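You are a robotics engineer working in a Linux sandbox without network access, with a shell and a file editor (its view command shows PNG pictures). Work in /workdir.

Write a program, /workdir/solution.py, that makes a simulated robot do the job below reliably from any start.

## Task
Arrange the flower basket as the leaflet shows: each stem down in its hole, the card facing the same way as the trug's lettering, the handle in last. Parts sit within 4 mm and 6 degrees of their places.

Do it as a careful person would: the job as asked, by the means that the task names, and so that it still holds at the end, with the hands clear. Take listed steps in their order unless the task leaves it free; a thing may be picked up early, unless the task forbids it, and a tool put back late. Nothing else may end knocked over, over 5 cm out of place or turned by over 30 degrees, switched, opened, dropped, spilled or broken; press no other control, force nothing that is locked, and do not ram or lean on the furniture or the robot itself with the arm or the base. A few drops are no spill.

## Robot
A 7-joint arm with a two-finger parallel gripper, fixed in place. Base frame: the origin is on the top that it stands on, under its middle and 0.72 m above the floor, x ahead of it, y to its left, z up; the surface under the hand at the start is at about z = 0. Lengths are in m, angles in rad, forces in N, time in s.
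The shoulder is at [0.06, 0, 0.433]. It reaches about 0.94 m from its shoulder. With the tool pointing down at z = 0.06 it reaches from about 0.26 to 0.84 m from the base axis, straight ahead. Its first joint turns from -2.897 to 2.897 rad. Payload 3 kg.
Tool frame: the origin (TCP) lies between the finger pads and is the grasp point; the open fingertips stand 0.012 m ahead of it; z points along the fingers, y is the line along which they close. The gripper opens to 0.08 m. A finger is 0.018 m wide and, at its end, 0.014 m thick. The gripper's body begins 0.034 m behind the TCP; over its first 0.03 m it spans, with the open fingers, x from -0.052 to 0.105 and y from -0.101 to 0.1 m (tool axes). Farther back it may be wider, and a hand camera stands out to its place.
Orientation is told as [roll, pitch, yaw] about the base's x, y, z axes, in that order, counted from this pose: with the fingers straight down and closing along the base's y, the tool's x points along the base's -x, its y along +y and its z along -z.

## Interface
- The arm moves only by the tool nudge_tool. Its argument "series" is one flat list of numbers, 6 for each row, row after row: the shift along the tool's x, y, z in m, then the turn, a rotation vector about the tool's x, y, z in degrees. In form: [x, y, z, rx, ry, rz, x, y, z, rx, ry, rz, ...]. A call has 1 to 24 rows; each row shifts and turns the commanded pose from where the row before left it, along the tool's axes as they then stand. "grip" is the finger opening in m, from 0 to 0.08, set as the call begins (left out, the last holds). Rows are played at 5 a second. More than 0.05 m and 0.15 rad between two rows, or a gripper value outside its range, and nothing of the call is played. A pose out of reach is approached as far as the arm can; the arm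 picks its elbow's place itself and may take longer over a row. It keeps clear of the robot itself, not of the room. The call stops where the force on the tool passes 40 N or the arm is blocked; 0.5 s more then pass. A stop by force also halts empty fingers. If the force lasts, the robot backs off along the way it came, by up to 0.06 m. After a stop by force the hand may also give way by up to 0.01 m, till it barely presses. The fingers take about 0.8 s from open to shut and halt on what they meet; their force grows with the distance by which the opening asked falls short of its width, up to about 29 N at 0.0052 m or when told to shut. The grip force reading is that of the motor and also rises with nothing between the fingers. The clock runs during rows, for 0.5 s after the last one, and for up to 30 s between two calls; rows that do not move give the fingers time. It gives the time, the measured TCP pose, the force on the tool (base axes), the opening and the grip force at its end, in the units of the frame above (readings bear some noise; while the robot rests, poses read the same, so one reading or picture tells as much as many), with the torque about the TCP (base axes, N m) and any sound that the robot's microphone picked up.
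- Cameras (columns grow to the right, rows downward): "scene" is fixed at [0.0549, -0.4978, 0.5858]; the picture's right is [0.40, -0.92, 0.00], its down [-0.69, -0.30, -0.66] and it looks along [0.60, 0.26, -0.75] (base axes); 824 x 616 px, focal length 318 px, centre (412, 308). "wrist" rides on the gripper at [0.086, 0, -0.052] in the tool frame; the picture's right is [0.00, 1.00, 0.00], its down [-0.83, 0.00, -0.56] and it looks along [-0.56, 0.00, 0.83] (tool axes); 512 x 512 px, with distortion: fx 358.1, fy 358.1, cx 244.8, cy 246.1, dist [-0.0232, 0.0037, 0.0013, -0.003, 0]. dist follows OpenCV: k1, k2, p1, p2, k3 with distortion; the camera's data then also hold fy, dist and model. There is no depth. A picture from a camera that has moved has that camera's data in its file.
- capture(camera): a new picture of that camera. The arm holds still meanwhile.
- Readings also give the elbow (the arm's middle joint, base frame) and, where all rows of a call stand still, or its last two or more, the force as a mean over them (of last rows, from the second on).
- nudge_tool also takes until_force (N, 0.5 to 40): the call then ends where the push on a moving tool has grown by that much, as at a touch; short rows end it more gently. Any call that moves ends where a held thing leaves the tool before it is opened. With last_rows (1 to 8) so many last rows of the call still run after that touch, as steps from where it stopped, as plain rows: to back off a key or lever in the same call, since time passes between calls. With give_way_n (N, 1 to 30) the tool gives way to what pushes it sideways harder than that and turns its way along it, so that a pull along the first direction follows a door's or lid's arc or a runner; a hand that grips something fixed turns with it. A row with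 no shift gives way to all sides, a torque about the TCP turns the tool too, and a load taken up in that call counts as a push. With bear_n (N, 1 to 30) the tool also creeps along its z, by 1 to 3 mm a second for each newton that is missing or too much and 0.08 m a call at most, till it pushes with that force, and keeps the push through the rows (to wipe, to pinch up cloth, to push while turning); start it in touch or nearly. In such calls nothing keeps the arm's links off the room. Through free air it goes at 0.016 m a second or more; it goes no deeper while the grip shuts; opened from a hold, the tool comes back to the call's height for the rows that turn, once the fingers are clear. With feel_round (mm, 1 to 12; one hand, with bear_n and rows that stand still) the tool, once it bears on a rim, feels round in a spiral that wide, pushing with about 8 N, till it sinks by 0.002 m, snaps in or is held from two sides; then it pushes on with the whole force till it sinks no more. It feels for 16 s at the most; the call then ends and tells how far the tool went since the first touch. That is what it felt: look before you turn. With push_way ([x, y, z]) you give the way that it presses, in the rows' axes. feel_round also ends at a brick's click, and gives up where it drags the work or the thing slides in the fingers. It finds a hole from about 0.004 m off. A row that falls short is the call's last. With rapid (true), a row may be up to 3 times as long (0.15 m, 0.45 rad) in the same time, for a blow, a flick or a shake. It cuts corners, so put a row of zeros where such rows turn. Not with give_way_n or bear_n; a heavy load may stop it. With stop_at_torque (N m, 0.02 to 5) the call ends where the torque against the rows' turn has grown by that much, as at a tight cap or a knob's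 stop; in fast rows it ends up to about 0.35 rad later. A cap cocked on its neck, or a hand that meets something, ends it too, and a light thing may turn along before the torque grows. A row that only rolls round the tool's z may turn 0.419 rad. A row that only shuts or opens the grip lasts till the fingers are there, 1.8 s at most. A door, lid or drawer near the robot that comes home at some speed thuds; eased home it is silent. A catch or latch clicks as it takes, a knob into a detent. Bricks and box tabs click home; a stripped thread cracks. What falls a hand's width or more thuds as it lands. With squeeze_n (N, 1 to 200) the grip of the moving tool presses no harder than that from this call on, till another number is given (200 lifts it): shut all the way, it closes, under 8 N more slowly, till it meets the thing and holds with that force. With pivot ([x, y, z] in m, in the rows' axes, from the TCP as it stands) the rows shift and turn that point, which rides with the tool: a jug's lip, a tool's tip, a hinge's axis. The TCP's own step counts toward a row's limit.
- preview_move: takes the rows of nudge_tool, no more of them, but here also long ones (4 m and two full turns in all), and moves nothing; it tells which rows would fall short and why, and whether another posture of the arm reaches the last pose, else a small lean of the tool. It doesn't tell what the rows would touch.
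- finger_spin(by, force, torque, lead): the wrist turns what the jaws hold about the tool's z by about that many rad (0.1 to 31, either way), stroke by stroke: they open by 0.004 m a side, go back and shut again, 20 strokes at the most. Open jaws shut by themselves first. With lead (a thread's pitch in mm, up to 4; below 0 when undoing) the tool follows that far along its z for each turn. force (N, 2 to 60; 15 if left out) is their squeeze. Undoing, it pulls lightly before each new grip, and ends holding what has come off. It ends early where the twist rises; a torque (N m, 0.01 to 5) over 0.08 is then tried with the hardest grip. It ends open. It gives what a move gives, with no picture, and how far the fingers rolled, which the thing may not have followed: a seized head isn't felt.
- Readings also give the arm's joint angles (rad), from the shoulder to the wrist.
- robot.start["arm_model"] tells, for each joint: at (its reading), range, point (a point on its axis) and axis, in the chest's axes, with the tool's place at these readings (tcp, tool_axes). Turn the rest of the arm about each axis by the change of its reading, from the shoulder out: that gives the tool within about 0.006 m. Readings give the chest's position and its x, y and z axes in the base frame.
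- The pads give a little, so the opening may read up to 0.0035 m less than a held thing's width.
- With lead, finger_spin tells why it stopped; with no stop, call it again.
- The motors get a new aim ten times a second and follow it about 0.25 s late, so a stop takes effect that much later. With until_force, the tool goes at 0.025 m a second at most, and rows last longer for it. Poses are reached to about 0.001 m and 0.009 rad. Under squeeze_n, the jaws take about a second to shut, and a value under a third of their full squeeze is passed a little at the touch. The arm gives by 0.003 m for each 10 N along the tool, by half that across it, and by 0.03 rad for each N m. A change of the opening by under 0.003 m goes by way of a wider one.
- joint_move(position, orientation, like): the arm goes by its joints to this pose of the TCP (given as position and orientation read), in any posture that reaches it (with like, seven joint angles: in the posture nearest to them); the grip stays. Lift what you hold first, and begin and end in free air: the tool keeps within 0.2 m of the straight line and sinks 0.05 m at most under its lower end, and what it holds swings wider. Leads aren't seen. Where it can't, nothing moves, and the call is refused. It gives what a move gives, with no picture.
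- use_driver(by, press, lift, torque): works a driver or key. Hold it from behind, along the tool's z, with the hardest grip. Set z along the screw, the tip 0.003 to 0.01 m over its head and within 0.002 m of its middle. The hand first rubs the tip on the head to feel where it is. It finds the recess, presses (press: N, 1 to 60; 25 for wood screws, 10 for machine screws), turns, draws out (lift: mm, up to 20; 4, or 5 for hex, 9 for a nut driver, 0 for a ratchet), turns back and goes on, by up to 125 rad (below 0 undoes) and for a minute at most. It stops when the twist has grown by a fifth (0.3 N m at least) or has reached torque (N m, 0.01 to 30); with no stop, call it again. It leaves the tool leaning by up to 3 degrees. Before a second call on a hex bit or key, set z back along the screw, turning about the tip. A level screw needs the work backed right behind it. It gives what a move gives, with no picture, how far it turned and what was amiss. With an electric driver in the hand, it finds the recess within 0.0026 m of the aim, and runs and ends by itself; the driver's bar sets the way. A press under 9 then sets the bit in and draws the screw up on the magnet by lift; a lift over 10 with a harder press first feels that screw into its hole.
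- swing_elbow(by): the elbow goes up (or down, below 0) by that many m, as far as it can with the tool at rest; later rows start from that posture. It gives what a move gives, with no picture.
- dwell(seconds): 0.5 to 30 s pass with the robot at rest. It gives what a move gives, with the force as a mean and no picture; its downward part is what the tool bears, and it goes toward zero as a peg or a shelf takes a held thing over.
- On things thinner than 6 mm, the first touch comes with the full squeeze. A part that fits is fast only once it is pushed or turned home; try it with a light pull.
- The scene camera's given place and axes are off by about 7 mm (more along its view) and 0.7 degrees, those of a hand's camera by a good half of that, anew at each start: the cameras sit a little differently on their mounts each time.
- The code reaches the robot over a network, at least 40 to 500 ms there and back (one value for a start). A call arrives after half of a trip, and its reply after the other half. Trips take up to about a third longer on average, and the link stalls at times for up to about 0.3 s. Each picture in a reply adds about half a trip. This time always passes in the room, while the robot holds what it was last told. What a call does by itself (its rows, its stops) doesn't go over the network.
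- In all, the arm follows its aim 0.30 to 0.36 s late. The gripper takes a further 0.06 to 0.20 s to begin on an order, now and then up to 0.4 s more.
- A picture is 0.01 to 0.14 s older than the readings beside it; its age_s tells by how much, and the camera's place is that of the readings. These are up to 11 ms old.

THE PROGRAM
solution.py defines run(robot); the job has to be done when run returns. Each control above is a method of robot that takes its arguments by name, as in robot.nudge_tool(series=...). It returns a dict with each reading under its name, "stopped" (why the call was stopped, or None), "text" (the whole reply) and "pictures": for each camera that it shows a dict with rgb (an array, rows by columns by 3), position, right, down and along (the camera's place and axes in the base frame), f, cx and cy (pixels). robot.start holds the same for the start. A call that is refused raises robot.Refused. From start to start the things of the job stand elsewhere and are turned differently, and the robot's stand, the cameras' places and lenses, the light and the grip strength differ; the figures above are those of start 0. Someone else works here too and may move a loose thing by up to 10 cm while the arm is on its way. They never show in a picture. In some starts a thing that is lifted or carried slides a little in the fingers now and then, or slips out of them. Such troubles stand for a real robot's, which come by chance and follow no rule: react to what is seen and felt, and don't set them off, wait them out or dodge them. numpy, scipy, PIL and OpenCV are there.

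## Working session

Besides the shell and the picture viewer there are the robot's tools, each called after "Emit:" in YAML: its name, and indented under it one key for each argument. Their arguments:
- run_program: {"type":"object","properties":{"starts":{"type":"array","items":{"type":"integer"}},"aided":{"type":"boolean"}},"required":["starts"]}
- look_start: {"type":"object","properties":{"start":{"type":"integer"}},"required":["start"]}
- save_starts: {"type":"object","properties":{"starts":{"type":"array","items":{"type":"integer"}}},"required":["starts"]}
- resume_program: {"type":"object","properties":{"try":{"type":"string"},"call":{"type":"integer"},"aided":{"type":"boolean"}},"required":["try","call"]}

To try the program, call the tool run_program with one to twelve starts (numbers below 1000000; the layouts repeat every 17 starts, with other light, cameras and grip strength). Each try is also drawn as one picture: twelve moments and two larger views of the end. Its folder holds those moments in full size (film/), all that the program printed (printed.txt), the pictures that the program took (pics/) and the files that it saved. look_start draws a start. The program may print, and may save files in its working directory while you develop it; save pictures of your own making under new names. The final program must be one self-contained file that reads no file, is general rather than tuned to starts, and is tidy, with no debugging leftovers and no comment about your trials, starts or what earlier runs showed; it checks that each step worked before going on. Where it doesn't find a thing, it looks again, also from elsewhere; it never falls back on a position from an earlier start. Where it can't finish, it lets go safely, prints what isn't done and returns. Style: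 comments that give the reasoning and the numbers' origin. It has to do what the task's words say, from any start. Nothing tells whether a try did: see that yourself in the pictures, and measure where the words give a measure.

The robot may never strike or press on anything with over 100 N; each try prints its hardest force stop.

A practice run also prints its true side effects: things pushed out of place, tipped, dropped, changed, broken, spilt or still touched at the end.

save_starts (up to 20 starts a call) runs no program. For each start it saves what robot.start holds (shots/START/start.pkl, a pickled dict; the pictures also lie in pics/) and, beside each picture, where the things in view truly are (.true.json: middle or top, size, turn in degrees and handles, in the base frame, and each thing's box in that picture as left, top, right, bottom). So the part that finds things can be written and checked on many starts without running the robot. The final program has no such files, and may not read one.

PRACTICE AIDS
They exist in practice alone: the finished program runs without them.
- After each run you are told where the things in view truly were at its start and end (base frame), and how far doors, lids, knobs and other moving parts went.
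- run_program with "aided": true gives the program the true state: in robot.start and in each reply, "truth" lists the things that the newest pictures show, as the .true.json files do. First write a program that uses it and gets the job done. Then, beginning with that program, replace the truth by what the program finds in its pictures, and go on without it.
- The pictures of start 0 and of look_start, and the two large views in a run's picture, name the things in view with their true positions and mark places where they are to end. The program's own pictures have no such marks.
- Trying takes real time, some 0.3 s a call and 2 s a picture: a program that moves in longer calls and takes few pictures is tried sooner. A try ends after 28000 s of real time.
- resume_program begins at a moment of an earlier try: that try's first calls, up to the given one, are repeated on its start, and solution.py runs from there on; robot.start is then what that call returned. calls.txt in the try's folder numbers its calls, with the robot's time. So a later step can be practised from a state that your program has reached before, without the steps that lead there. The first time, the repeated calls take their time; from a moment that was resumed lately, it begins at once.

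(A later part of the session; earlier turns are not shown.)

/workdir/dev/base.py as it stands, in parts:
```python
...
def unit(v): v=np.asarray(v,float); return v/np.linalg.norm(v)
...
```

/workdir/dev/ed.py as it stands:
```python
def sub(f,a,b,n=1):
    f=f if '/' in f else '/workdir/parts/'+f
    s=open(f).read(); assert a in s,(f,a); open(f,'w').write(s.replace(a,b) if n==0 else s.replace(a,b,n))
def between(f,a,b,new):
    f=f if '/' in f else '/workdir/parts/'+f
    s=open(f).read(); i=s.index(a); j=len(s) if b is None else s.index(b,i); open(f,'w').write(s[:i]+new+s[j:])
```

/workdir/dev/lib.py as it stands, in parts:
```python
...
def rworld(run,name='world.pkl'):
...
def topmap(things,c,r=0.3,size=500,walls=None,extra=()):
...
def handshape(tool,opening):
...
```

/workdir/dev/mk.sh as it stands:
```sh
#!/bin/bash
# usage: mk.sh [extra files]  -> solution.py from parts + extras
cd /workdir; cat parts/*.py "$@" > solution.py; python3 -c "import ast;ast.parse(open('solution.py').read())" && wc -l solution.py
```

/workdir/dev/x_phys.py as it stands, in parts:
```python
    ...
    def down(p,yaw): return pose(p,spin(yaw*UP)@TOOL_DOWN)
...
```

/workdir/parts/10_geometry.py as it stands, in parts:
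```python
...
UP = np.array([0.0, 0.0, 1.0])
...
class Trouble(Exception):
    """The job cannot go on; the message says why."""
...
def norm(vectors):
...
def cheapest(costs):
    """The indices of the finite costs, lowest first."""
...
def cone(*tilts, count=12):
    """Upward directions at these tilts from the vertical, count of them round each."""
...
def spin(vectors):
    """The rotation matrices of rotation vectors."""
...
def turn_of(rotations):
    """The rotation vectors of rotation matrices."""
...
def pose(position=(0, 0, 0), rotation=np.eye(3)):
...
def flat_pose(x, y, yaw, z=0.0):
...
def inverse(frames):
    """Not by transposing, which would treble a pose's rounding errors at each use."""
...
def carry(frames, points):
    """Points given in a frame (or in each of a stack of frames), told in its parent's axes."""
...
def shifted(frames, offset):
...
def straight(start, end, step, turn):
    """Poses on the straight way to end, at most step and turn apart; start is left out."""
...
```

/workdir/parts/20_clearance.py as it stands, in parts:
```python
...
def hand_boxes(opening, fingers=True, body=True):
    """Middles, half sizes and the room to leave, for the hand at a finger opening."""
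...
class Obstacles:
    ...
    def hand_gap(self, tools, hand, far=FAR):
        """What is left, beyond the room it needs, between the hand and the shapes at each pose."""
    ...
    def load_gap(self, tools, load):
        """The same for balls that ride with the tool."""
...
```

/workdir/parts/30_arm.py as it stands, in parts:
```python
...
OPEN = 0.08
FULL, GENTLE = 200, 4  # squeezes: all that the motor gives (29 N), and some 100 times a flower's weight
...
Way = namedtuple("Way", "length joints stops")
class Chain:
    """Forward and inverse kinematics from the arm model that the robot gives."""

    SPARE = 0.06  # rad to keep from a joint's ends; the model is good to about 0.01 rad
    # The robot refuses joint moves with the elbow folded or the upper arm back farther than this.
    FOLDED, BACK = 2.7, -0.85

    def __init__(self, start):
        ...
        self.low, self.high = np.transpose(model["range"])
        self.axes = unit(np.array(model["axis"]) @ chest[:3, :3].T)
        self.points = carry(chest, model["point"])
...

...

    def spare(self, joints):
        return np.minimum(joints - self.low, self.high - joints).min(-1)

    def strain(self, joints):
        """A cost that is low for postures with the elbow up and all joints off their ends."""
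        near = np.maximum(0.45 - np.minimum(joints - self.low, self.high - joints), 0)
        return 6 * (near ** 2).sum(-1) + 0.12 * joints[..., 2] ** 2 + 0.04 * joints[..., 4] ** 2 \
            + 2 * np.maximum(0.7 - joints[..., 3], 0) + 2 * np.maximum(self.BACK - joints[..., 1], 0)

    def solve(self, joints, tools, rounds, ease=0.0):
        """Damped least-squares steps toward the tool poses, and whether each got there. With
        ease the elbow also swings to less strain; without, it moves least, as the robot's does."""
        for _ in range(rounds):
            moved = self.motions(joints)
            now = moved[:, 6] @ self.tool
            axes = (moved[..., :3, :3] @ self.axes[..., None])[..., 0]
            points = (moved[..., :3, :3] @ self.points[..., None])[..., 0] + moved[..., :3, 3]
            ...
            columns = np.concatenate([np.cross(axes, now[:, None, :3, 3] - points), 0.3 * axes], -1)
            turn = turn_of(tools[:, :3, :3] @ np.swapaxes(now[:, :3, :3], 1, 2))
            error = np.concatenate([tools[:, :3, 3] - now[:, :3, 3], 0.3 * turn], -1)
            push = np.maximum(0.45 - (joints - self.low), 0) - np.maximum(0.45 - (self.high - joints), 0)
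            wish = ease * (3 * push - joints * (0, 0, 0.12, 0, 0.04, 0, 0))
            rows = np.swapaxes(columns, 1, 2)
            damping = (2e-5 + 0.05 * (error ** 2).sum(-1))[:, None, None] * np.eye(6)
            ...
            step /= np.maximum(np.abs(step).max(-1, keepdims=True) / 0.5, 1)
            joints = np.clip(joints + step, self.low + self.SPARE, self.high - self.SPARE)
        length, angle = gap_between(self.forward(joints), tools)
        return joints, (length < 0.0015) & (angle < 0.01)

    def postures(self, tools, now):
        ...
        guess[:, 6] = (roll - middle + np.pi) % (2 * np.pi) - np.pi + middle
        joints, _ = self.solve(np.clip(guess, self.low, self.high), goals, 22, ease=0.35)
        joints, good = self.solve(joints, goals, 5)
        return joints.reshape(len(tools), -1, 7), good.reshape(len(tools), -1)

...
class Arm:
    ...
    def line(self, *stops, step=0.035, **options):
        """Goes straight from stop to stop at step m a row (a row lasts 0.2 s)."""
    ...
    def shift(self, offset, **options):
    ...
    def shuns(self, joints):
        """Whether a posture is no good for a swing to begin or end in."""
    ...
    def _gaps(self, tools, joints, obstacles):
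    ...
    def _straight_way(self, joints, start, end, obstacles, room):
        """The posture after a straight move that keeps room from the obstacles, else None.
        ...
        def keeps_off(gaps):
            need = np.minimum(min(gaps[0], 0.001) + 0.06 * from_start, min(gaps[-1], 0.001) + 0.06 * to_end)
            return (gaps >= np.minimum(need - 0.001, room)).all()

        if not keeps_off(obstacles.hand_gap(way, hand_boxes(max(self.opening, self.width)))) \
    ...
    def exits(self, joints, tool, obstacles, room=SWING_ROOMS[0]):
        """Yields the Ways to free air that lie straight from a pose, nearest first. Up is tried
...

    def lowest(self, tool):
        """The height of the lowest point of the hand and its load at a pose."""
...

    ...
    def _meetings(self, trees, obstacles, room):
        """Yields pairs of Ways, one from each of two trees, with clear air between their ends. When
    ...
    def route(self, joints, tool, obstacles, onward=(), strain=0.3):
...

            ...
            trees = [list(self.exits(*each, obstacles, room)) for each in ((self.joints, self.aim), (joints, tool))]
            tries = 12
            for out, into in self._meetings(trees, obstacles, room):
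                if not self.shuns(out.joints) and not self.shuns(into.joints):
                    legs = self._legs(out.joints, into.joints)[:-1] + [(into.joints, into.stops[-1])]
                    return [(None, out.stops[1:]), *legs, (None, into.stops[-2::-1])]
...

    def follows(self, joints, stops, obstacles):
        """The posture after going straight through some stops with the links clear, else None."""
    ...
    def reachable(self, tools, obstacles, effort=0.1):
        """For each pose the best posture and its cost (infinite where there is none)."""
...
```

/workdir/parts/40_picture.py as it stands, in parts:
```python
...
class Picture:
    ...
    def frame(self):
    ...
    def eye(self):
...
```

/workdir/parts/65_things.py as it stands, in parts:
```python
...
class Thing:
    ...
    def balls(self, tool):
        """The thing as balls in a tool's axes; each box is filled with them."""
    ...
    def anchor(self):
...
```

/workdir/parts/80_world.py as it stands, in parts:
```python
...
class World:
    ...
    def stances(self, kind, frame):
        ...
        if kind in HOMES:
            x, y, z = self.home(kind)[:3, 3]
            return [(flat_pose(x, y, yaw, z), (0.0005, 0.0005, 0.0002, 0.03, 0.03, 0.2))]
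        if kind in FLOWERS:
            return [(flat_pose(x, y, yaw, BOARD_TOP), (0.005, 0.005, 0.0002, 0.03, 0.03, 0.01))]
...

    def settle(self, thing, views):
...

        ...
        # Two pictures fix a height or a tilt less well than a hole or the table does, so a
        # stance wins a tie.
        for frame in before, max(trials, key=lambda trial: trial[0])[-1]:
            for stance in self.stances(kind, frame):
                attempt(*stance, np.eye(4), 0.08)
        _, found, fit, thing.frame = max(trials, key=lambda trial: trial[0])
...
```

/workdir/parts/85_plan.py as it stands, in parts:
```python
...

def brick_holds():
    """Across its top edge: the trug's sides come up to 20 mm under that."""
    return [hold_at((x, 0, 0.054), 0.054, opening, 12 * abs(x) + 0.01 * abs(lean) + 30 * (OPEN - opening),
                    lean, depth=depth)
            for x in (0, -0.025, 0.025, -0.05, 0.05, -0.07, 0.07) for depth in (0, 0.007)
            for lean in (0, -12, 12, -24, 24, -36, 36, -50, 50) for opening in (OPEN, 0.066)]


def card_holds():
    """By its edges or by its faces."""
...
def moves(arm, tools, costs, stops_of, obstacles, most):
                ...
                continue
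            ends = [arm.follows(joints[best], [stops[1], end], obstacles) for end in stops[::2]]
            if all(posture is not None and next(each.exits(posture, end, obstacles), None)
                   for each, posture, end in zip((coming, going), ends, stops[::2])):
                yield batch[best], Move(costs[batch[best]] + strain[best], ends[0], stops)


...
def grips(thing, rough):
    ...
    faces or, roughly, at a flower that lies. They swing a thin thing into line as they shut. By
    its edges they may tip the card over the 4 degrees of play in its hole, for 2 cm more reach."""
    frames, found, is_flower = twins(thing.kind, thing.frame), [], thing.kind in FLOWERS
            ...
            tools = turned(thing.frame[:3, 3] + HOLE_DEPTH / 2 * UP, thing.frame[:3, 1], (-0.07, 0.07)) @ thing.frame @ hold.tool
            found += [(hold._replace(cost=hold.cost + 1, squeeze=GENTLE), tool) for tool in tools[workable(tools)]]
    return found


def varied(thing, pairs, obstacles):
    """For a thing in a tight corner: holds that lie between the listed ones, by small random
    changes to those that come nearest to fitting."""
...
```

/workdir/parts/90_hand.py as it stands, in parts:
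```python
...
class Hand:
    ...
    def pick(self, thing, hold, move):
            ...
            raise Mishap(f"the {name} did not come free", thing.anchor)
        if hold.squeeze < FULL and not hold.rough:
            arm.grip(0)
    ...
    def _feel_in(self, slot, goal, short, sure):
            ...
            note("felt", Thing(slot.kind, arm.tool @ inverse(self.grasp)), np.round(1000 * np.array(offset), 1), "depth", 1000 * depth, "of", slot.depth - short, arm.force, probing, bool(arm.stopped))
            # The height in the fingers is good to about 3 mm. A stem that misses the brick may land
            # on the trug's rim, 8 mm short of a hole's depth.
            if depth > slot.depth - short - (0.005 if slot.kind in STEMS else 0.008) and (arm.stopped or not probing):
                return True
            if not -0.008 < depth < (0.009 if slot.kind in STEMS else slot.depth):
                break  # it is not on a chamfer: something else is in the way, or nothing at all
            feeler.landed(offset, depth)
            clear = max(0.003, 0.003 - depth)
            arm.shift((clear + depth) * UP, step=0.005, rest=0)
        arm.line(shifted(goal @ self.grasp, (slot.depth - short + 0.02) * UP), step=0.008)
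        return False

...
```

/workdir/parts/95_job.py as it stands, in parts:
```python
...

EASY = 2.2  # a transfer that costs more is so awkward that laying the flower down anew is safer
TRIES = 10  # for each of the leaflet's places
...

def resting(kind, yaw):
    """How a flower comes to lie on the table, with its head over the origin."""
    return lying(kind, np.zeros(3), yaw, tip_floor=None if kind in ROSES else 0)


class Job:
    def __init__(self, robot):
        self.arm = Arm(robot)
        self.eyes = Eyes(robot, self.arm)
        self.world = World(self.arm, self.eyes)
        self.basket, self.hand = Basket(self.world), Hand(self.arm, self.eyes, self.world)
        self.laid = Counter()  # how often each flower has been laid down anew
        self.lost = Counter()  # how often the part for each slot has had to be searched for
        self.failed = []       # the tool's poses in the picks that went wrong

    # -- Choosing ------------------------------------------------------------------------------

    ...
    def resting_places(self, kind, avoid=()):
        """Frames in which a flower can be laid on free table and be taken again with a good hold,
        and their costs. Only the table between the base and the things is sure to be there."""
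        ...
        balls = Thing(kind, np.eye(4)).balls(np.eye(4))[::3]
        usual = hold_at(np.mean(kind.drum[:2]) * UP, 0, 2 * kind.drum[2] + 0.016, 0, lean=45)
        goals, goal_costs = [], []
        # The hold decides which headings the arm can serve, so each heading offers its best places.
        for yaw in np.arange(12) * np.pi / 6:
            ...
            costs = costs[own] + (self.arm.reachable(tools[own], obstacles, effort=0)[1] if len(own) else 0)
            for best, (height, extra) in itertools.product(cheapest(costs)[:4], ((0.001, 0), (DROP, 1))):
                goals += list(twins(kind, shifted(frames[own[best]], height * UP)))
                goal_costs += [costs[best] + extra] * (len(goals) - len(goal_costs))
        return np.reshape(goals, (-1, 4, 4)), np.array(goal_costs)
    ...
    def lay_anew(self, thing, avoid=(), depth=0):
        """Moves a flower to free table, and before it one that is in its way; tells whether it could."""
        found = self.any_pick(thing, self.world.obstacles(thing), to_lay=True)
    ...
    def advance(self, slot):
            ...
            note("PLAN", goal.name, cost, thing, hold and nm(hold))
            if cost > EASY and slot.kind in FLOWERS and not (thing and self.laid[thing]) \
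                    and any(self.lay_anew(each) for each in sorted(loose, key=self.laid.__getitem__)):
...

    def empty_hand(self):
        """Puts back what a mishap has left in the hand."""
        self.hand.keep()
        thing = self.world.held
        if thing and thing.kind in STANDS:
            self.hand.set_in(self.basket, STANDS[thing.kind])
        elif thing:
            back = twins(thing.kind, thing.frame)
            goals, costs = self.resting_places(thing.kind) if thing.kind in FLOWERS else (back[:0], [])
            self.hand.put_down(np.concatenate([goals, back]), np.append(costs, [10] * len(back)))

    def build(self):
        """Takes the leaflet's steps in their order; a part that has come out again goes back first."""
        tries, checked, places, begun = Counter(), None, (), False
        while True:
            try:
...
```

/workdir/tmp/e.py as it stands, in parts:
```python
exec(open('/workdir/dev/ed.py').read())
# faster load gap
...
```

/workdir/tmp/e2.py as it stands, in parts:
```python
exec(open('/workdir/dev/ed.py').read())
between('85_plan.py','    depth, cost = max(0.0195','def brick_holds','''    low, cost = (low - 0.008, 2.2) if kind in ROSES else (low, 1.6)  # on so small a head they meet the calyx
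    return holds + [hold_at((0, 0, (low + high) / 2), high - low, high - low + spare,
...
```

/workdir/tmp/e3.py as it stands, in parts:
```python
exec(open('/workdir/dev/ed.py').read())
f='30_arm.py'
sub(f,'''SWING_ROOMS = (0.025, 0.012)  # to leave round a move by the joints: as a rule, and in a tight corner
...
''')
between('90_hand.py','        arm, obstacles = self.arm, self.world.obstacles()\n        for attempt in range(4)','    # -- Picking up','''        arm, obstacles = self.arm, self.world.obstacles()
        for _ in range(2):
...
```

```bash
cd /workdir; export OMP_NUM_THREADS=1; cat > tmp/e1.py <<'EOF'
exec(open('/workdir/dev/ed.py').read())
f='30_arm.py'
sub(f,'''    # The robot refuses joint moves with the elbow folded or the upper arm back farther than this.
    FOLDED, BACK = 2.7, -0.85
''','''    # The robot refuses joint moves with the elbow folded or the upper arm back farther than this,
    # and, with a load, with the wrist bent less than this.
    FOLDED, BACK, BENT = 2.7, -0.85, 0.2
''')
sub(f,'''        self.axes = unit(np.array(model["axis"])''','''        # The easy range keeps off the joints' ends, and off the straight wrist, where two axes line up.
        self.easy = self.low + 0.45, self.high - 0.45
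        self.easy[0][5] = 0.35
        self.axes = unit(np.array(model["axis"])''')
between(f,'    def spare(self','    def solve(','''    def strain(self, joints):
        """A cost that is low for postures with the elbow up and all joints in their easy range."""
        return 6 * norm(joints - np.clip(joints, *self.easy)) ** 2 \\
            + 0.12 * joints[..., 2] ** 2 + 0.04 * joints[..., 4] ** 2 \\
            + 2 * np.maximum(0.7 - joints[..., 3], 0) + 2 * np.maximum(self.BACK - joints[..., 1], 0)

''')
sub(f,'''as the robot's does."""
        for _ in range(rounds):''','''as the robot's does.
        A joint that begins nearer to its end than it should be may stay there."""
        low, high = np.minimum(self.low + self.SPARE, joints), np.maximum(self.high - self.SPARE, joints)
        beyond, stuck = (joints < self.low + self.SPARE) | (joints > self.high - self.SPARE), False
        for _ in range(rounds):''')
sub(f,'''            turn = turn_of(tools[:, :3, :3] @ np.swapaxes(now[:, :3, :3], 1, 2))
''','''            columns[stuck] = 0
            turn = turn_of(tools[:, :3, :3] @ np.swapaxes(now[:, :3, :3], 1, 2))
''')
sub(f,'''            push = np.maximum(0.45 - (joints - self.low), 0) - np.maximum(0.45 - (self.high - joints), 0)
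            wish = ease * (3 * push - joints * (0, 0, 0.12, 0, 0.04, 0, 0))
''','''            wish = ease * (3 * (np.clip(joints, *self.easy) - joints) - joints * (0, 0, 0.12, 0, 0.04, 0, 0))
''')
sub(f,'''            joints = np.clip(joints + step, self.low + self.SPARE, self.high - self.SPARE)
''','''            joints = np.clip(joints + step, low, high)
            stuck = beyond & ((joints == low) | (joints == high))
''')
sub(f,'''        joints, _ = self.solve(np.clip(guess, self.low, self.high), goals, 22, ease=0.35)
''','''        guess = np.clip(guess, self.low + self.SPARE, self.high - self.SPARE)
        joints, _ = self.solve(guess, goals, 22, ease=0.35)
''')
sub(f,'''        return joints[3] > Chain.FOLDED or joints[1] < Chain.BACK \\
''','''        return joints[3] > Chain.FOLDED or joints[1] < Chain.BACK \\
            or len(self.load) > 0 and joints[5] < Chain.BENT \\
''')
sub(f,'''            return (gaps >= np.minimum(need - 0.001, room)).all()
''','''            return (gaps >= np.minimum(need.clip(max=max(gaps[0], gaps[-1])) - 0.001, room)).all()
''')
sub(f,'''            tries = 12
            for out, into in self._meetings(trees, obstacles, room):
                if not self.shuns(out.joints) and not self.shuns(into.joints):
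''','''            trees[0], tries = trees[0] or self._detours(obstacles, room), 12
            for out, into in self._meetings(trees, obstacles, room):
                if not self.shuns(out.joints) and not self.shuns(into.joints) \\
                        and self.follows(into.joints, [*into.stops[::-1], *onward], obstacles) is not None:
''')
sub(f,'''    def lowest(self, tool):''','''    def _detours(self, obstacles, room):
        """Ways to free air with a bend in them, for where the arm has none that is straight."""
        found = []
        for length, way in itertools.product((0.03, 0.07, 0.14), cone(0, 0.7, 1.5, count=6)):
            bend = shifted(self.aim, length * way)
            joints = self._straight_way(self.joints, self.aim, bend, obstacles, 0.002)
            if joints is not None and len(found) < 3 and self._gaps(bend[None], joints[None], obstacles) \\
                    > min(self._gaps(self.aim[None], self.joints[None], obstacles), 0.002) - 0.001:
                found += [Way(length + out.length, out.joints, [self.aim, *out.stops])
                          for out in itertools.islice(self.exits(joints, bend, obstacles, room), 1)]
        return found

    def lowest(self, tool):''')
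f='85_plan.py'
sub(f,'''            ends = [arm.follows(joints[best], [stops[1], end], obstacles) for end in stops[::2]]
            if all(posture is not None and next(each.exits(posture, end, obstacles), None)
                   for each, posture, end in zip((coming, going), ends, stops[::2])):
                yield batch[best], Move(costs[batch[best]] + strain[best], ends[0], stops)
''','''            before = arm.follows(joints[best], stops[1::-1], obstacles)
            after = None if before is None else arm.follows(before, stops, obstacles)
            if after is not None and any(coming.exits(before, stops[0], obstacles)) \\
                    and any(going.exits(after, stops[2], obstacles)):
                yield batch[best], Move(costs[batch[best]] + strain[best], before, stops)
''')
EOF
python3 tmp/e1.py; grep -n "\.spare(" parts/*.py; cat >> tmp/d54.py <<'EOF'
    arm.joints=j; arm.aim=arm.tool=T; t0=time.process_time(); print('DETOURS',[(e.length,e.joints.round(2)) for e in arm._detours(ob,0.025)],time.process_time()-t0)
EOF
python3 -W ignore tmp/d54.py
```

```text
019_start54 []
at [ 0.3507 -0.167   0.099 ] [-0.01    0.0507 -0.9987] gaps [0.0261] [-0.0001] [0.0368]
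[0. 0. 1.] 11 11 [-0.4  -0.21 -0.14  2.91  0.02  0.48  1.04] [0. 0. 0. 0. 0. 0. 0.] [0. 0.] 0.026 [-0. -0. -0. -0.]
[ 0.45 -0.21  1.  ] 11 11 [-0.34 -0.   -0.17  2.71  0.09  0.46  1.  ] [0. 0. 0. 0. 0. 0. 0.] [0. 0.] -0.007 [-0.    -0.003 -0.007 -0.033]
[ 0.01 -0.05  1.  ] 11 11 [-0.41 -0.2  -0.15  2.89  0.02  0.48  1.02] [0. 0. 0. 0. 0. 0. 0.] [0. 0.] 0.019 [-0.    -0.001 -0.002 -0.007]
DETOURS [(0.1, array([-0.41,  0.06, -0.01,  2.98,  0.32,  0.14,  0.85])), (0.03, array([-0.6 ,  0.36,  0.2 ,  2.88,  0.42, -0.06,  0.76])), (0.21000000000000002, array([-0.37, -0.47, -0.06,  2.93,  0.02,  0.71,  1.15]))] 1.166523351
019_start54 [(0.0, array([ 1.11,  0.53, -0.98,  2.92,  2.11,  0.27, -0.77]))]
at [ 0.2784 -0.1246  0.1396] [ 0.0887 -0.1887 -0.978 ] gaps [0.0291] [0.0389] [0.0406]
[0. 0. 1.] 3 11 [ 1.17  0.31 -1.1   2.96  1.96  0.09 -0.73] [ 0.01 -0.16 -0.05  0.02 -0.11 -0.14  0.04] [0.0019 0.0033] 0.029 [0.039 0.039 0.039 0.039]
[ 0.46 -0.2   1.  ] 4 11 [ 1.09  0.22 -1.07  2.95  1.74 -0.   -0.57] [ 0.21 -0.11 -0.24  0.02 -0.35 -0.08  0.31] [0.0285 0.0603] 0.024 [0.039 0.037 0.034 0.012]
[-0.09  0.19  0.98] 3 11 [ 1.19  0.31 -1.1   2.96  1.99  0.08 -0.73] [ 0.03 -0.15 -0.06  0.01 -0.07 -0.14  0.02] [0.0031 0.0053] 0.029 [0.039 0.042 0.044 0.06 ]
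DETOURS [(0.03, array([ 1.17,  0.29, -1.11,  2.96,  1.95,  0.07, -0.72])), (0.1, array([ 1.41,  0.32, -1.39,  2.94,  1.1 ,  0.13,  0.09])), (0.03, array([ 1.23,  0.33, -1.08,  2.97,  2.07,  0.1 , -0.75]))] 0.5897992890000001
019_start60 [(0.07, array([-1.95,  0.24,  1.12,  2.88,  2.07, -0.34, -0.36])), (0.14, array([-2.73,  0.19,  1.98,  2.82,  2.58, -0.49, -0.8 ]))]
at [ 0.1122 -0.2375  0.1161] [-0.0709 -0.0443 -0.9965] gaps [0.0164] [0.06] [0.0067]
[0. 0. 1.] 3 11 [-1.61  0.25  0.66  2.94  1.58 -0.24  0.03] [-0.07 -0.01  0.04 -0.11  0.46 -0.03 -0.51] [0. 0.] 0.016 [0.06 0.06 0.06 0.06]
[ 0.21 -0.45  1.  ] 2 11 [-1.71  0.35  0.7   2.97  1.27 -0.32  0.28] [ 0.19 -0.06 -0.15 -0.11  0.48  0.09 -0.45] [0.0005 0.0008] -0.003 [0.06 0.06 0.06 0.06]
[0.07 0.04 1.  ] 3 11 [-1.62  0.26  0.68  2.94  1.57 -0.24  0.04] [-0.06 -0.01  0.03 -0.11  0.45 -0.03 -0.49] [0. 0.] 0.016 [0.06 0.06 0.06 0.06]
DETOURS [(0.1, array([-2.39,  0.13,  1.27,  2.73,  2.62, -0.42, -1.21])), (0.1, array([-2.2 ,  0.17,  1.18,  2.72,  2.52, -0.42, -1.01])), (0.1, array([-2.34,  0.35,  1.59,  2.92,  2.06, -0.49, -0.29]))] 0.1927003540000003
019_start57 [(0.0, array([-1.81, -0.48,  0.39,  2.46, -2.2 , -0.54,  1.98]))]
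at [ 0.2605 -0.3762  0.4857] [ 0.3641 -0.6163 -0.6983] gaps [0.06] [0.06] [0.1686]
[0. 0. 1.] 1 11 [-1.81 -0.48  0.39  2.46 -2.2  -0.54  1.98] [ 0.09  0.01 -0.06 -0.06 -0.14  0.    0.03] [0.0001 0.1194] 0.06 [0.06 0.06 0.06 0.06]
[ 0.28 -0.41  1.  ] 1 11 [-1.81 -0.48  0.39  2.46 -2.2  -0.54  1.98] [ 0.05  0.03 -0.02 -0.07 -0.11  0.    0.03] [0.0001 0.0964] 0.06 [0.06 0.06 0.06 0.06]
[-0.36  0.62  0.7 ] 1 11 [-1.81 -0.48  0.39  2.46 -2.2  -0.54  1.98] [ 0.11 -0.01 -0.08 -0.02 -0.12  0.    0.03] [0.0001 0.0878] 0.06 [0.06 0.06 0.06 0.06]
DETOURS [(0.03, array([-1.7 , -0.47,  0.22,  2.47, -2.27, -0.54,  1.97])), (0.03, array([-1.83, -0.4 ,  0.36,  2.4 , -2.21, -0.53,  1.94])), (0.07, array([-1.53, -0.47, -0.02,  2.47, -2.4 , -0.54,  1.98]))] 0.1010673289999997
```

```bash
cd /workdir; export OMP_NUM_THREADS=1; sed -n 80,130p dev/lib.py; cat > tmp/d53.py <<'EOF'
exec(open('dev/lib.py').read())
w=rworld('019_start53','end.pkl'); arm=w.arm; th=w.one(BRICK); ob=w.obstacles(th)
print(th.frame)
H=[hold_at((x, 0, z), 0.054, opening, 12 * abs(x) + 0.01 * abs(lean) + 30 * (OPEN - opening),lean, depth=depth)
            for x in (-0.07, 0.07,-0.09,0.09) for z in (0.054,0.045) for depth in (0, 0.007)
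            for lean in (0, -12, 12, -24, 24, -36, 36, -50, 50,-65,65,-80,80) for opening in (OPEN, 0.066,0.06)]
HOLDS[BRICK]=self_clear(BRICK,H)
pairs=grips(th,True); T=np.array([t for _,t in pairs]); g=narrowest([T],[h.opening for h,_ in pairs],ob,-1)
print(len(pairs),np.sort(g)[::-1][:20])
for i in np.argsort(-g)[:6]: print(pairs[i][0].point,T[i,:3,3],T[i,:3,2],arm.reachable(T[i][None],ob))
print([(h.point,m.cost) for h,m in itertools.islice(picks(arm,th,pairs,ob),3)])
cv2.imwrite('tmp/v1.png',topmap(w.things,(0.35,0),0.45,600,extra=[handshape(T[g.argmax()],0.06)]))
EOF
python3 -W ignore tmp/d53.py; grep -h "no longer\|slipped\|MISHAP" runs/01[789]_start*/log.txt | sed 's/.*MISHAP//' | sort | uniq -c
```

```text
    arm=Arm(R); arm.joints=W['joints']; arm.tool=arm.aim=arm.chain.forward(arm.joints[None])[0]
    e=FakeEyes(); e.pictures=pics; w=World(arm,e); w.things=W['things']; w.walls=Shape(*W['walls']); w.truth=W['truth']; w.unseen=0.08
    return w
def wpics(run,name='end.pkl'):
    """pictures by call number"""
    d='/workdir/runs/'+run; W=pickle.load(open(d+'/'+name,'rb')); cam=Camera(); cam.error=W['error']; cam.balance=W['balance']; out={}
    files=sorted(glob.glob(d+'/pics/*_wrist.png'),key=lambda f:int(os.path.basename(f).split('_')[0]))[1:]
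    js=[json.load(open(f[:-3]+'json')) for f in files]; i=0
    for m in W['pics']:
        eye=carry(m['tool'],(0.086,0,-0.052))
        while i<len(files) and norm(eye-js[i]['position'])>0.004: i+=1
        if i==len(files): break
        j=dict(js[i]); j['rgb']=cv2.imread(files[i])[...,::-1]; i+=1
        p=Picture(j,cam); p.__dict__.update(m); blank_fingers(p,p.tool,p.width); out[m['call']]=p
    W['things']=[Thing(KINDS[n],f) for n,f in W['things']]
    return out,W
def held_thing(p,kind):
    src=np.concatenate([q.points for q in kind.parts]); dst=carry(p.tool,np.concatenate(p.held))
    R,_=Rotation.align_vectors(dst-dst.mean(0),src-src.mean(0)); R=R.as_matrix(); return Thing(kind,pose(dst.mean(0)-R@src.mean(0),R))
def topmap(things,c,r=0.3,size=500,walls=None,extra=()):
    im=np.full((size,size,3),60,np.uint8); s=size/2/r
    P=lambda p:(np.column_stack([size/2-(p[:,1]-c[1])*s,size/2-(p[:,0]-c[0])*s])).round().astype(np.int32)
    COL={'trug':(200,120,40),'brick':(40,160,40),'red rose':(0,0,255),'pink rose':(200,150,255),'daisy':(255,255,255),'sunflower':(0,230,255),'lavender':(255,60,170),'handle':(60,140,200),'card':(220,220,220),'leaflet':(180,180,180)}
    items=[(STAND,(110,110,110))]+([(walls,(30,30,90))] if walls else [])+[(t.shape(),COL.get(t.kind.name,(70,110,150))) for t in sorted(things,key=lambda t:t.kind not in CARRIERS)]+[(e,(0,255,0)) for e in extra]
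    for sh,col in items:
        for f,h in sh.boxes:
            H=cv2.convexHull(P(carry(f,corners(-h,h))))
            if col!=(0,255,0): cv2.fillConvexPoly(im,H,col)
            cv2.polylines(im,[H],True,(0,0,0) if col!=(0,255,0) else col,1)
        for b,p in zip(sh.balls,P(sh.balls[:,:3])): cv2.circle(im,tuple(map(int,p)),max(int(b[3]*s),1),col,-1)
    return im
def handshape(tool,opening):
    m,h,_=hand_boxes(opening); return Shape(list(zip(tool@pose(m),h)))
[[ 0.0678 -0.9977  0.      0.2922]
 [ 0.9977  0.0678 -0.     -0.157 ]
 [ 0.      0.      1.      0.008 ]
 [ 0.      0.      0.      1.    ]]
702 [0.005  0.005  0.005  0.005  0.005  0.005  0.0043 0.0043 0.0043 0.0039 0.0039 0.0039 0.0031 0.0031 0.0031 0.0011 0.0011 0.0011 0.0005 0.0005]
[-0.07   0.     0.045] [ 0.2969 -0.0871  0.053 ] [ 0.0141  0.2074 -0.9781] (array([[ 0.0619,  0.5482, -0.2158,  2.7106,  1.8483,  0.3342, -0.3504]]), array([0.4363]))
[-0.07   0.     0.045] [ 0.2969 -0.0871  0.053 ] [ 0.0141  0.2074 -0.9781] (array([[ 0.0619,  0.5482, -0.2158,  2.7106,  1.8483,  0.3342, -0.3504]]), array([0.4363]))
[-0.07   0.     0.045] [ 0.2969 -0.0871  0.053 ] [ 0.0141  0.2074 -0.9781] (array([[ 0.0619,  0.5482, -0.2158,  2.7106,  1.8483,  0.3342, -0.3504]]), array([0.4363]))
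[-0.09   0.     0.045] [ 0.2983 -0.0672  0.053 ] [ 0.0276  0.4058 -0.9135] (array([[-0.4617,  0.5235,  0.156 ,  2.7277,  1.5548,  0.3269, -0.2552]]), array([0.3932]))
[-0.09   0.     0.045] [ 0.2983 -0.0672  0.053 ] [ 0.0276  0.4058 -0.9135] (array([[-0.4617,  0.5235,  0.156 ,  2.7277,  1.5548,  0.3269, -0.2552]]), array([0.3932]))
[-0.09   0.     0.045] [ 0.2983 -0.0672  0.053 ] [ 0.0276  0.4058 -0.9135] (array([[-0.4617,  0.5235,  0.156 ,  2.7277,  1.5548,  0.3269, -0.2552]]), array([0.3932]))
[]
      4  no brick was found
      4  no card was found
      5  the arm found no way to the brick
      5  the brick did not go into its place
      1  the brick is no longer where it was
     26  the brick is out of the hand's reach
      1  the brick slipped out
     11  the card did not go into its place
      1  the card is not in its place
      1  the card slipped out
      1  the daisy did not come free
      2  the daisy slipped out
      1  the fingers did not get the pink rose
      1  the pink rose did not come free
      1  the pink rose is no longer where it was
      9  the pink rose is out of the hand's reach
      1  the pink rose slipped out
      1  the pink rose slipped out 200
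      1  the red rose slipped out
     24  there is no room to set the brick down as it is held
     29  there is no room to set the card down as it is held
```

View /workdir/tmp/v1.png

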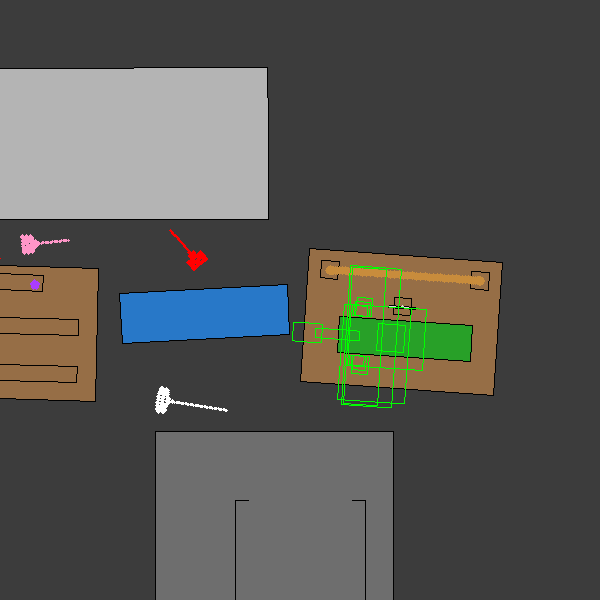

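```bash
cd /workdir; export OMP_NUM_THREADS=1; cat >> tmp/d53.py <<'EOF'
op=np.array([h.opening for h,_ in pairs]); comes,costs=approaches(th,T,op,ob); print('approach',np.isfinite(costs).sum())
for i in cheapest(costs)[:20]:
    h=pairs[i][0]; j,c=arm.reachable(T[i][None],ob); load=Thing(BRICK,inverse(h.tool)).balls(np.eye(4))
    way=shifted(T[i],np.linspace(0,1,5)[:,None]*0.04*UP)
    print(h.point,h.opening,T[i,:3,2].round(2),costs[i].round(2),c.round(2),ob.hand_gap(way,hand_boxes(h.width)).round(3),ob.load_gap(way,load).round(3))
print(w.one(BOARD).frame, inverse(w.one(BOARD).frame)@th.frame)
print(inverse(w.one(BOARD).frame)@rworld('019_start53').one(BRICK).frame)
EOF
python3 -W ignore tmp/d53.py | tail -n +13; grep -i "brick" runs/019_start53/printed.txt | head -3; ls runs/019_start53
```

```text
approach 0
[[-0.0725  0.9974 -0.      0.3179]
 [-0.9974 -0.0725 -0.     -0.1515]
 [-0.      0.      1.     -0.    ]
 [ 0.      0.      0.      1.    ]] [[-1.      0.0046 -0.      0.0073]
 [-0.0046 -1.      0.     -0.0253]
 [-0.      0.      1.      0.008 ]
 [ 0.      0.      0.      1.    ]]
[[-1.     -0.0011 -0.     -0.0003]
 [ 0.0011 -1.     -0.     -0.0548]
 [-0.     -0.      1.      0.008 ]
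 [ 0.      0.      0.      1.    ]]
Trying again: the brick is no longer where it was.
Trying again: the brick is out of the hand's reach.
Trying again: the brick is out of the hand's reach.
calls.txt
end.pkl
film.png
log.txt
printed.txt
solution.py
world.pkl
```

```bash
cd /workdir; export OMP_NUM_THREADS=1; cat > tmp/e2.py <<'EOF'
exec(open('/workdir/dev/ed.py').read())
f='80_world.py'
sub(f,'''            x, y, z = self.home(kind)[:3, 3]
            return [(flat_pose(x, y, yaw, z), (0.0005, 0.0005, 0.0002, 0.03, 0.03, 0.2))]
''','''            home = pose(self.home(kind)[:3, 3], spin(yaw * UP))
            near = norm(Thing(kind, home).anchor - (x, y, z)) < 0.02
            return [(home, (0.0005, 0.0005, 0.0002, 0.03, 0.03, 0.2))] if near else []
''')
sub(f,'''        # stance wins a tie.
''','''        # stance wins a tie; and what is upright at its block can only be standing in it.
''')
sub(f,"attempt(*stance, np.eye(4), 0.08)","attempt(*stance, np.eye(4), 0.3 if kind in HOMES else 0.08)")
f='85_plan.py'
between(f,'def brick_holds():','def card_holds','''def brick_holds():
    """Across its top edge, as the trug's sides come up to 20 mm under that; roughly, farther down."""
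    return [hold_at((x, 0, z), 0.054, opening, 12 * abs(x) + 0.01 * abs(lean) + 30 * (OPEN - opening),
                    lean, depth=depth, rough=z < 0.05)
            for x in (0, -0.025, 0.025, -0.05, 0.05, -0.07, 0.07) for z, depth in ((0.054, 0), (0.054, 0.007), (0.046, 0))
            for lean in (0, -12, 12, -24, 24, -36, 36, -50, 50) for opening in (OPEN, 0.066)]


''')
sub(f,'''for 2 cm more reach."""''','''for 2 cm more reach,
    and the brick by 15 degrees, which takes the hand's body past the handle wherever the brick is."""''')
sub(f,'''for tool in tools[workable(tools)]]
    return found
''','''for tool in tools[workable(tools)]]
        if thing.kind is BRICK and hold.rough:
            tools = shifted(turned(point, thing.frame[:3, 0], (-0.26, 0.26)), 0.005 * UP)[:, None] @ frames @ hold.tool
            found += [(hold._replace(cost=hold.cost + 1, squeeze=2 * GENTLE), tool) for tool in tools.reshape(-1, 4, 4)]
    return found
''')
f='90_hand.py'
sub(f,"if hold.squeeze < FULL and not hold.rough:","if hold.squeeze < FULL and thing.kind not in FLOWERS:")
between(f,"            # The height in the fingers is good to about 3 mm.","            feeler.landed",'''            # The height in the fingers is good to about 3 mm. A stem that misses the brick may land
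            # on the trug's rim, 8 mm short of a hole's depth.
            if depth > slot.depth - short - (0.005 if slot.kind in STEMS else 0.008) and (arm.stopped or not probing):
                return True
            # A stem that binds halfway drops home once it is let go; pulled, it would lift the brick.
            if slot.kind in STEMS and sure and depth > 0.012:
                return True
            if not -0.008 < depth < 0.009:
                break  # it is not on a chamfer: it has turned in the fingers, or something is in the way
''')
sub(f,"        arm.line(shifted(goal @ self.grasp, (slot.depth - short + 0.02) * UP), step=0.008)\n","        arm.shift(max(mouth[2] + 0.02 - carry(arm.tool, tip)[2], 0.005) * UP, step=0.005)\n")
f='95_job.py'
between(f,'def resting(kind, yaw):','class Job','''def resting(kind, yaw):
    """How a part comes to rest on the table, with its head or its middle over the origin."""
    if kind in FLOWERS:
        return lying(kind, np.zeros(3), yaw, tip_floor=None if kind in ROSES else 0)
    on_back = pose((0, -kind.anchor[1][2], WRAP if kind is HANDLE else STEM), spin((-np.pi / 2, 0, 0)))
    return flat_pose(0, 0, yaw) @ (np.eye(4) if kind is BRICK else on_back)


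def usual_hold(kind):
    """The hold that a part at rest on the table is best taken with."""
    if kind in FLOWERS:
        return hold_at(np.mean(kind.drum[:2]) * UP, 0, 2 * kind.drum[2] + 0.016, 0, lean=45)
    return {BRICK: HOLDS[BRICK][0], CARD: OVER_FLAT_CARD[0], HANDLE: hold_at(BAR_Z * UP, 0, 0.04, 0, roll=90)}[kind]


''')
sub(f,'Frames in which a flower can be laid','Frames in which a part can be laid')
sub(f,'''        usual = hold_at(np.mean(kind.drum[:2]) * UP, 0, 2 * kind.drum[2] + 0.016, 0, lean=45)
        goals, goal_costs = [], []
''','''        usual, goals, goal_costs = usual_hold(kind), [], []
        # Each a height, a slant and a cost: a flat thing may be let go aslant, with its tip on the table.
        releases = [(0.001, 0, 0), (DROP, 0, 1)] + [(0.001, 0.5, 2), (0.001, 1, 4)] * (kind in STANDS)
''')
sub(f,'''            for best, (height, extra) in itertools.product(cheapest(costs)[:4], ((0.001, 0), (DROP, 1))):
                goals += list(twins(kind, shifted(frames[own[best]], height * UP)))
''','''            for best, (height, slant, extra) in itertools.product(cheapest(costs)[:4], releases):
                goals += list(twins(kind, shifted(frames[own[best]], height * UP) @ pose(rotation=spin((slant, 0, 0)))))
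''')
sub(f,'"""Moves a flower to free table, and before it one that is in its way;','"""Moves a part to free table, and before it a flower that is in its way;')
sub(f,"if cost > EASY and slot.kind in FLOWERS and not","if cost > EASY and slot.kind not in STANDS and not")
sub(f,"how often each flower has been laid","how often each part has been laid")
sub(f,"laying the flower down anew","laying the part down anew")
between(f,'    def empty_hand(self):','    def build(self):','''    def empty_hand(self):
        """Puts back what a mishap has left in the hand: in its block if it can, else on the table."""
        self.hand.keep()
        thing = self.world.held
        if thing and thing.kind in STANDS:
            try:
                self.hand.set_in(self.basket, STANDS[thing.kind])
            except Mishap:
                if not self.world.held:
                    raise
        if self.world.held:
            back, (goals, costs) = twins(thing.kind, thing.frame), self.resting_places(thing.kind)
            self.hand.put_down(np.concatenate([goals, back]), np.append(costs, [10] * len(back)))

''')
EOF
python3 tmp/e2.py; cat > tmp/d53.py <<'EOF'
exec(open('dev/lib.py').read())
def job_of(w):
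    j=Job.__new__(Job); j.world=w; j.arm=w.arm; j.basket=Basket(w); j.failed=[]; j.laid=Counter(); return j
if __name__=='__main__' and 'd53' in sys.argv[0]:
  w=rworld('019_start53','end.pkl'); arm=w.arm; th=w.one(BRICK); ob=w.obstacles(th); job=job_of(w)
  h,m=job.any_pick(th,ob,True); print(h,m)
  w.things.remove(th)
  for k in (BRICK,CARD,HANDLE):
    t0=time.process_time(); g,c=job.resting_places(k); hh=h if k is BRICK else HOLDS[k][0]; s=best_setting(arm,k,g,c,hh.tool,hh.width,ob); print(k.name,len(g),np.sort(c)[:4],s and (s.cost,(s.stops[1]@inverse(hh.tool))[:3,2:]),time.process_time()-t0)
  for r in sorted(glob.glob('runs/019*/world.pkl')):
    w=rworld(r.split('/')[1]); w.things.remove(w.one(BRICK)); g,c=job_of(w).resting_places(BRICK); print(r,len(g),c.min(initial=9))
EOF
python3 -W ignore tmp/d53.py
```

```text
Hold(tool=array([[-1.   ,  0.   ,  0.   ,  0.05 ],
       [ 0.   ,  1.   ,  0.   ,  0.   ],
       [ 0.   ,  0.   , -1.   ,  0.046],
       [ 0.   ,  0.   ,  0.   ,  1.   ]]), point=array([0.05 , 0.   , 0.046]), width=0.054, opening=0.08, cost=np.float64(1.6), rough=True, squeeze=8) Move(cost=np.float64(1.8865061862500623), joints=array([-0.2136,  0.3158, -0.3672,  2.7596,  2.1313,  0.2742, -1.0335]), stops=[array([[ 0.0678,  0.9642,  0.2565,  0.2734],
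       [ 0.9977, -0.0655, -0.0174, -0.2058],
       [ 0.    ,  0.2571, -0.9664,  0.117 ],
       [ 0.    ,  0.    ,  0.    ,  1.    ]]), array([[ 0.0678,  0.9642,  0.2565,  0.2888],
       [ 0.9977, -0.0655, -0.0174, -0.2069],
       [ 0.    ,  0.2571, -0.9664,  0.059 ],
       [ 0.    ,  0.    ,  0.    ,  1.    ]]), array([[ 0.0678,  0.9642,  0.2565,  0.2734],
       [ 0.9977, -0.0655, -0.0174, -0.2058],
       [ 0.    ,  0.2571, -0.9664,  0.117 ],
       [ 0.    ,  0.    ,  0.    ,  1.    ]])])
brick 192 [0. 0. 0. 0.] (np.float64(0.03185420696797741), array([[0.    , 0.0684],
       [0.    , 0.582 ],
       [1.    , 0.001 ]])) 1.1436459299999997
card 192 [0. 0. 0. 0.] (np.float64(2.068840724171074), array([[ 0.8776,  0.0334],
       [-0.    ,  0.5821],
       [ 0.4794,  0.003 ]])) 1.0537987910000002
handle 72 [0.0786 0.0786 0.1235 0.1235] (np.float64(2.439244653553333), array([[0.    , 0.0435],
       [0.8776, 0.3369],
       [0.4794, 0.008 ]])) 0.44236591599999997
runs/019_start51/world.pkl 192 2.0081336742628234e-09
runs/019_start52/world.pkl 192 1.5887050921054385e-10
runs/019_start53/world.pkl 192 3.1500267945352555e-10
runs/019_start54/world.pkl 192 7.776630533775767e-10
runs/019_start56/world.pkl 188 7.402591445420038e-11
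runs/019_start57/world.pkl 192 1.0038136271129415e-09
runs/019_start58/world.pkl 176 3.8095466104211144e-11
runs/019_start59/world.pkl 192 1.368465440204916e-10
runs/019_start60/world.pkl 36 0.24412227872929096
runs/019_start61/world.pkl 192 5.826877041810375e-11
runs/019_start66/world.pkl 192 0.030402890712827795
runs/019_start72/world.pkl 192 5.912966942612677e-12
```

```bash
cd /workdir; export OMP_NUM_THREADS=1; cat > tmp/e3.py <<'EOF'
exec(open('/workdir/dev/ed.py').read())
f='95_job.py'
sub(f,'''            if cost > EASY and slot.kind not in STANDS and not (thing and self.laid[thing]) \\
''','''            awkward = cost > EASY if slot.kind in FLOWERS else slot.kind is BRICK and not plans
            if awkward and not (thing and self.laid[thing]) \\
''')
EOF
python3 tmp/e3.py; cat > dev/x_exp.py <<'EOF'

_adv=Job.advance
def _adv2(self,slot):
    if STEPS.index(slot)>1: raise Trouble('exp end')
    return _adv(self,slot)
Job.advance=_adv2
Job.save_hemmed_in=lambda s:None
EOF
dev/mk.sh dev/x_log.py dev/x_run.py dev/x_exp.py
```

```text
2896 solution.py
```

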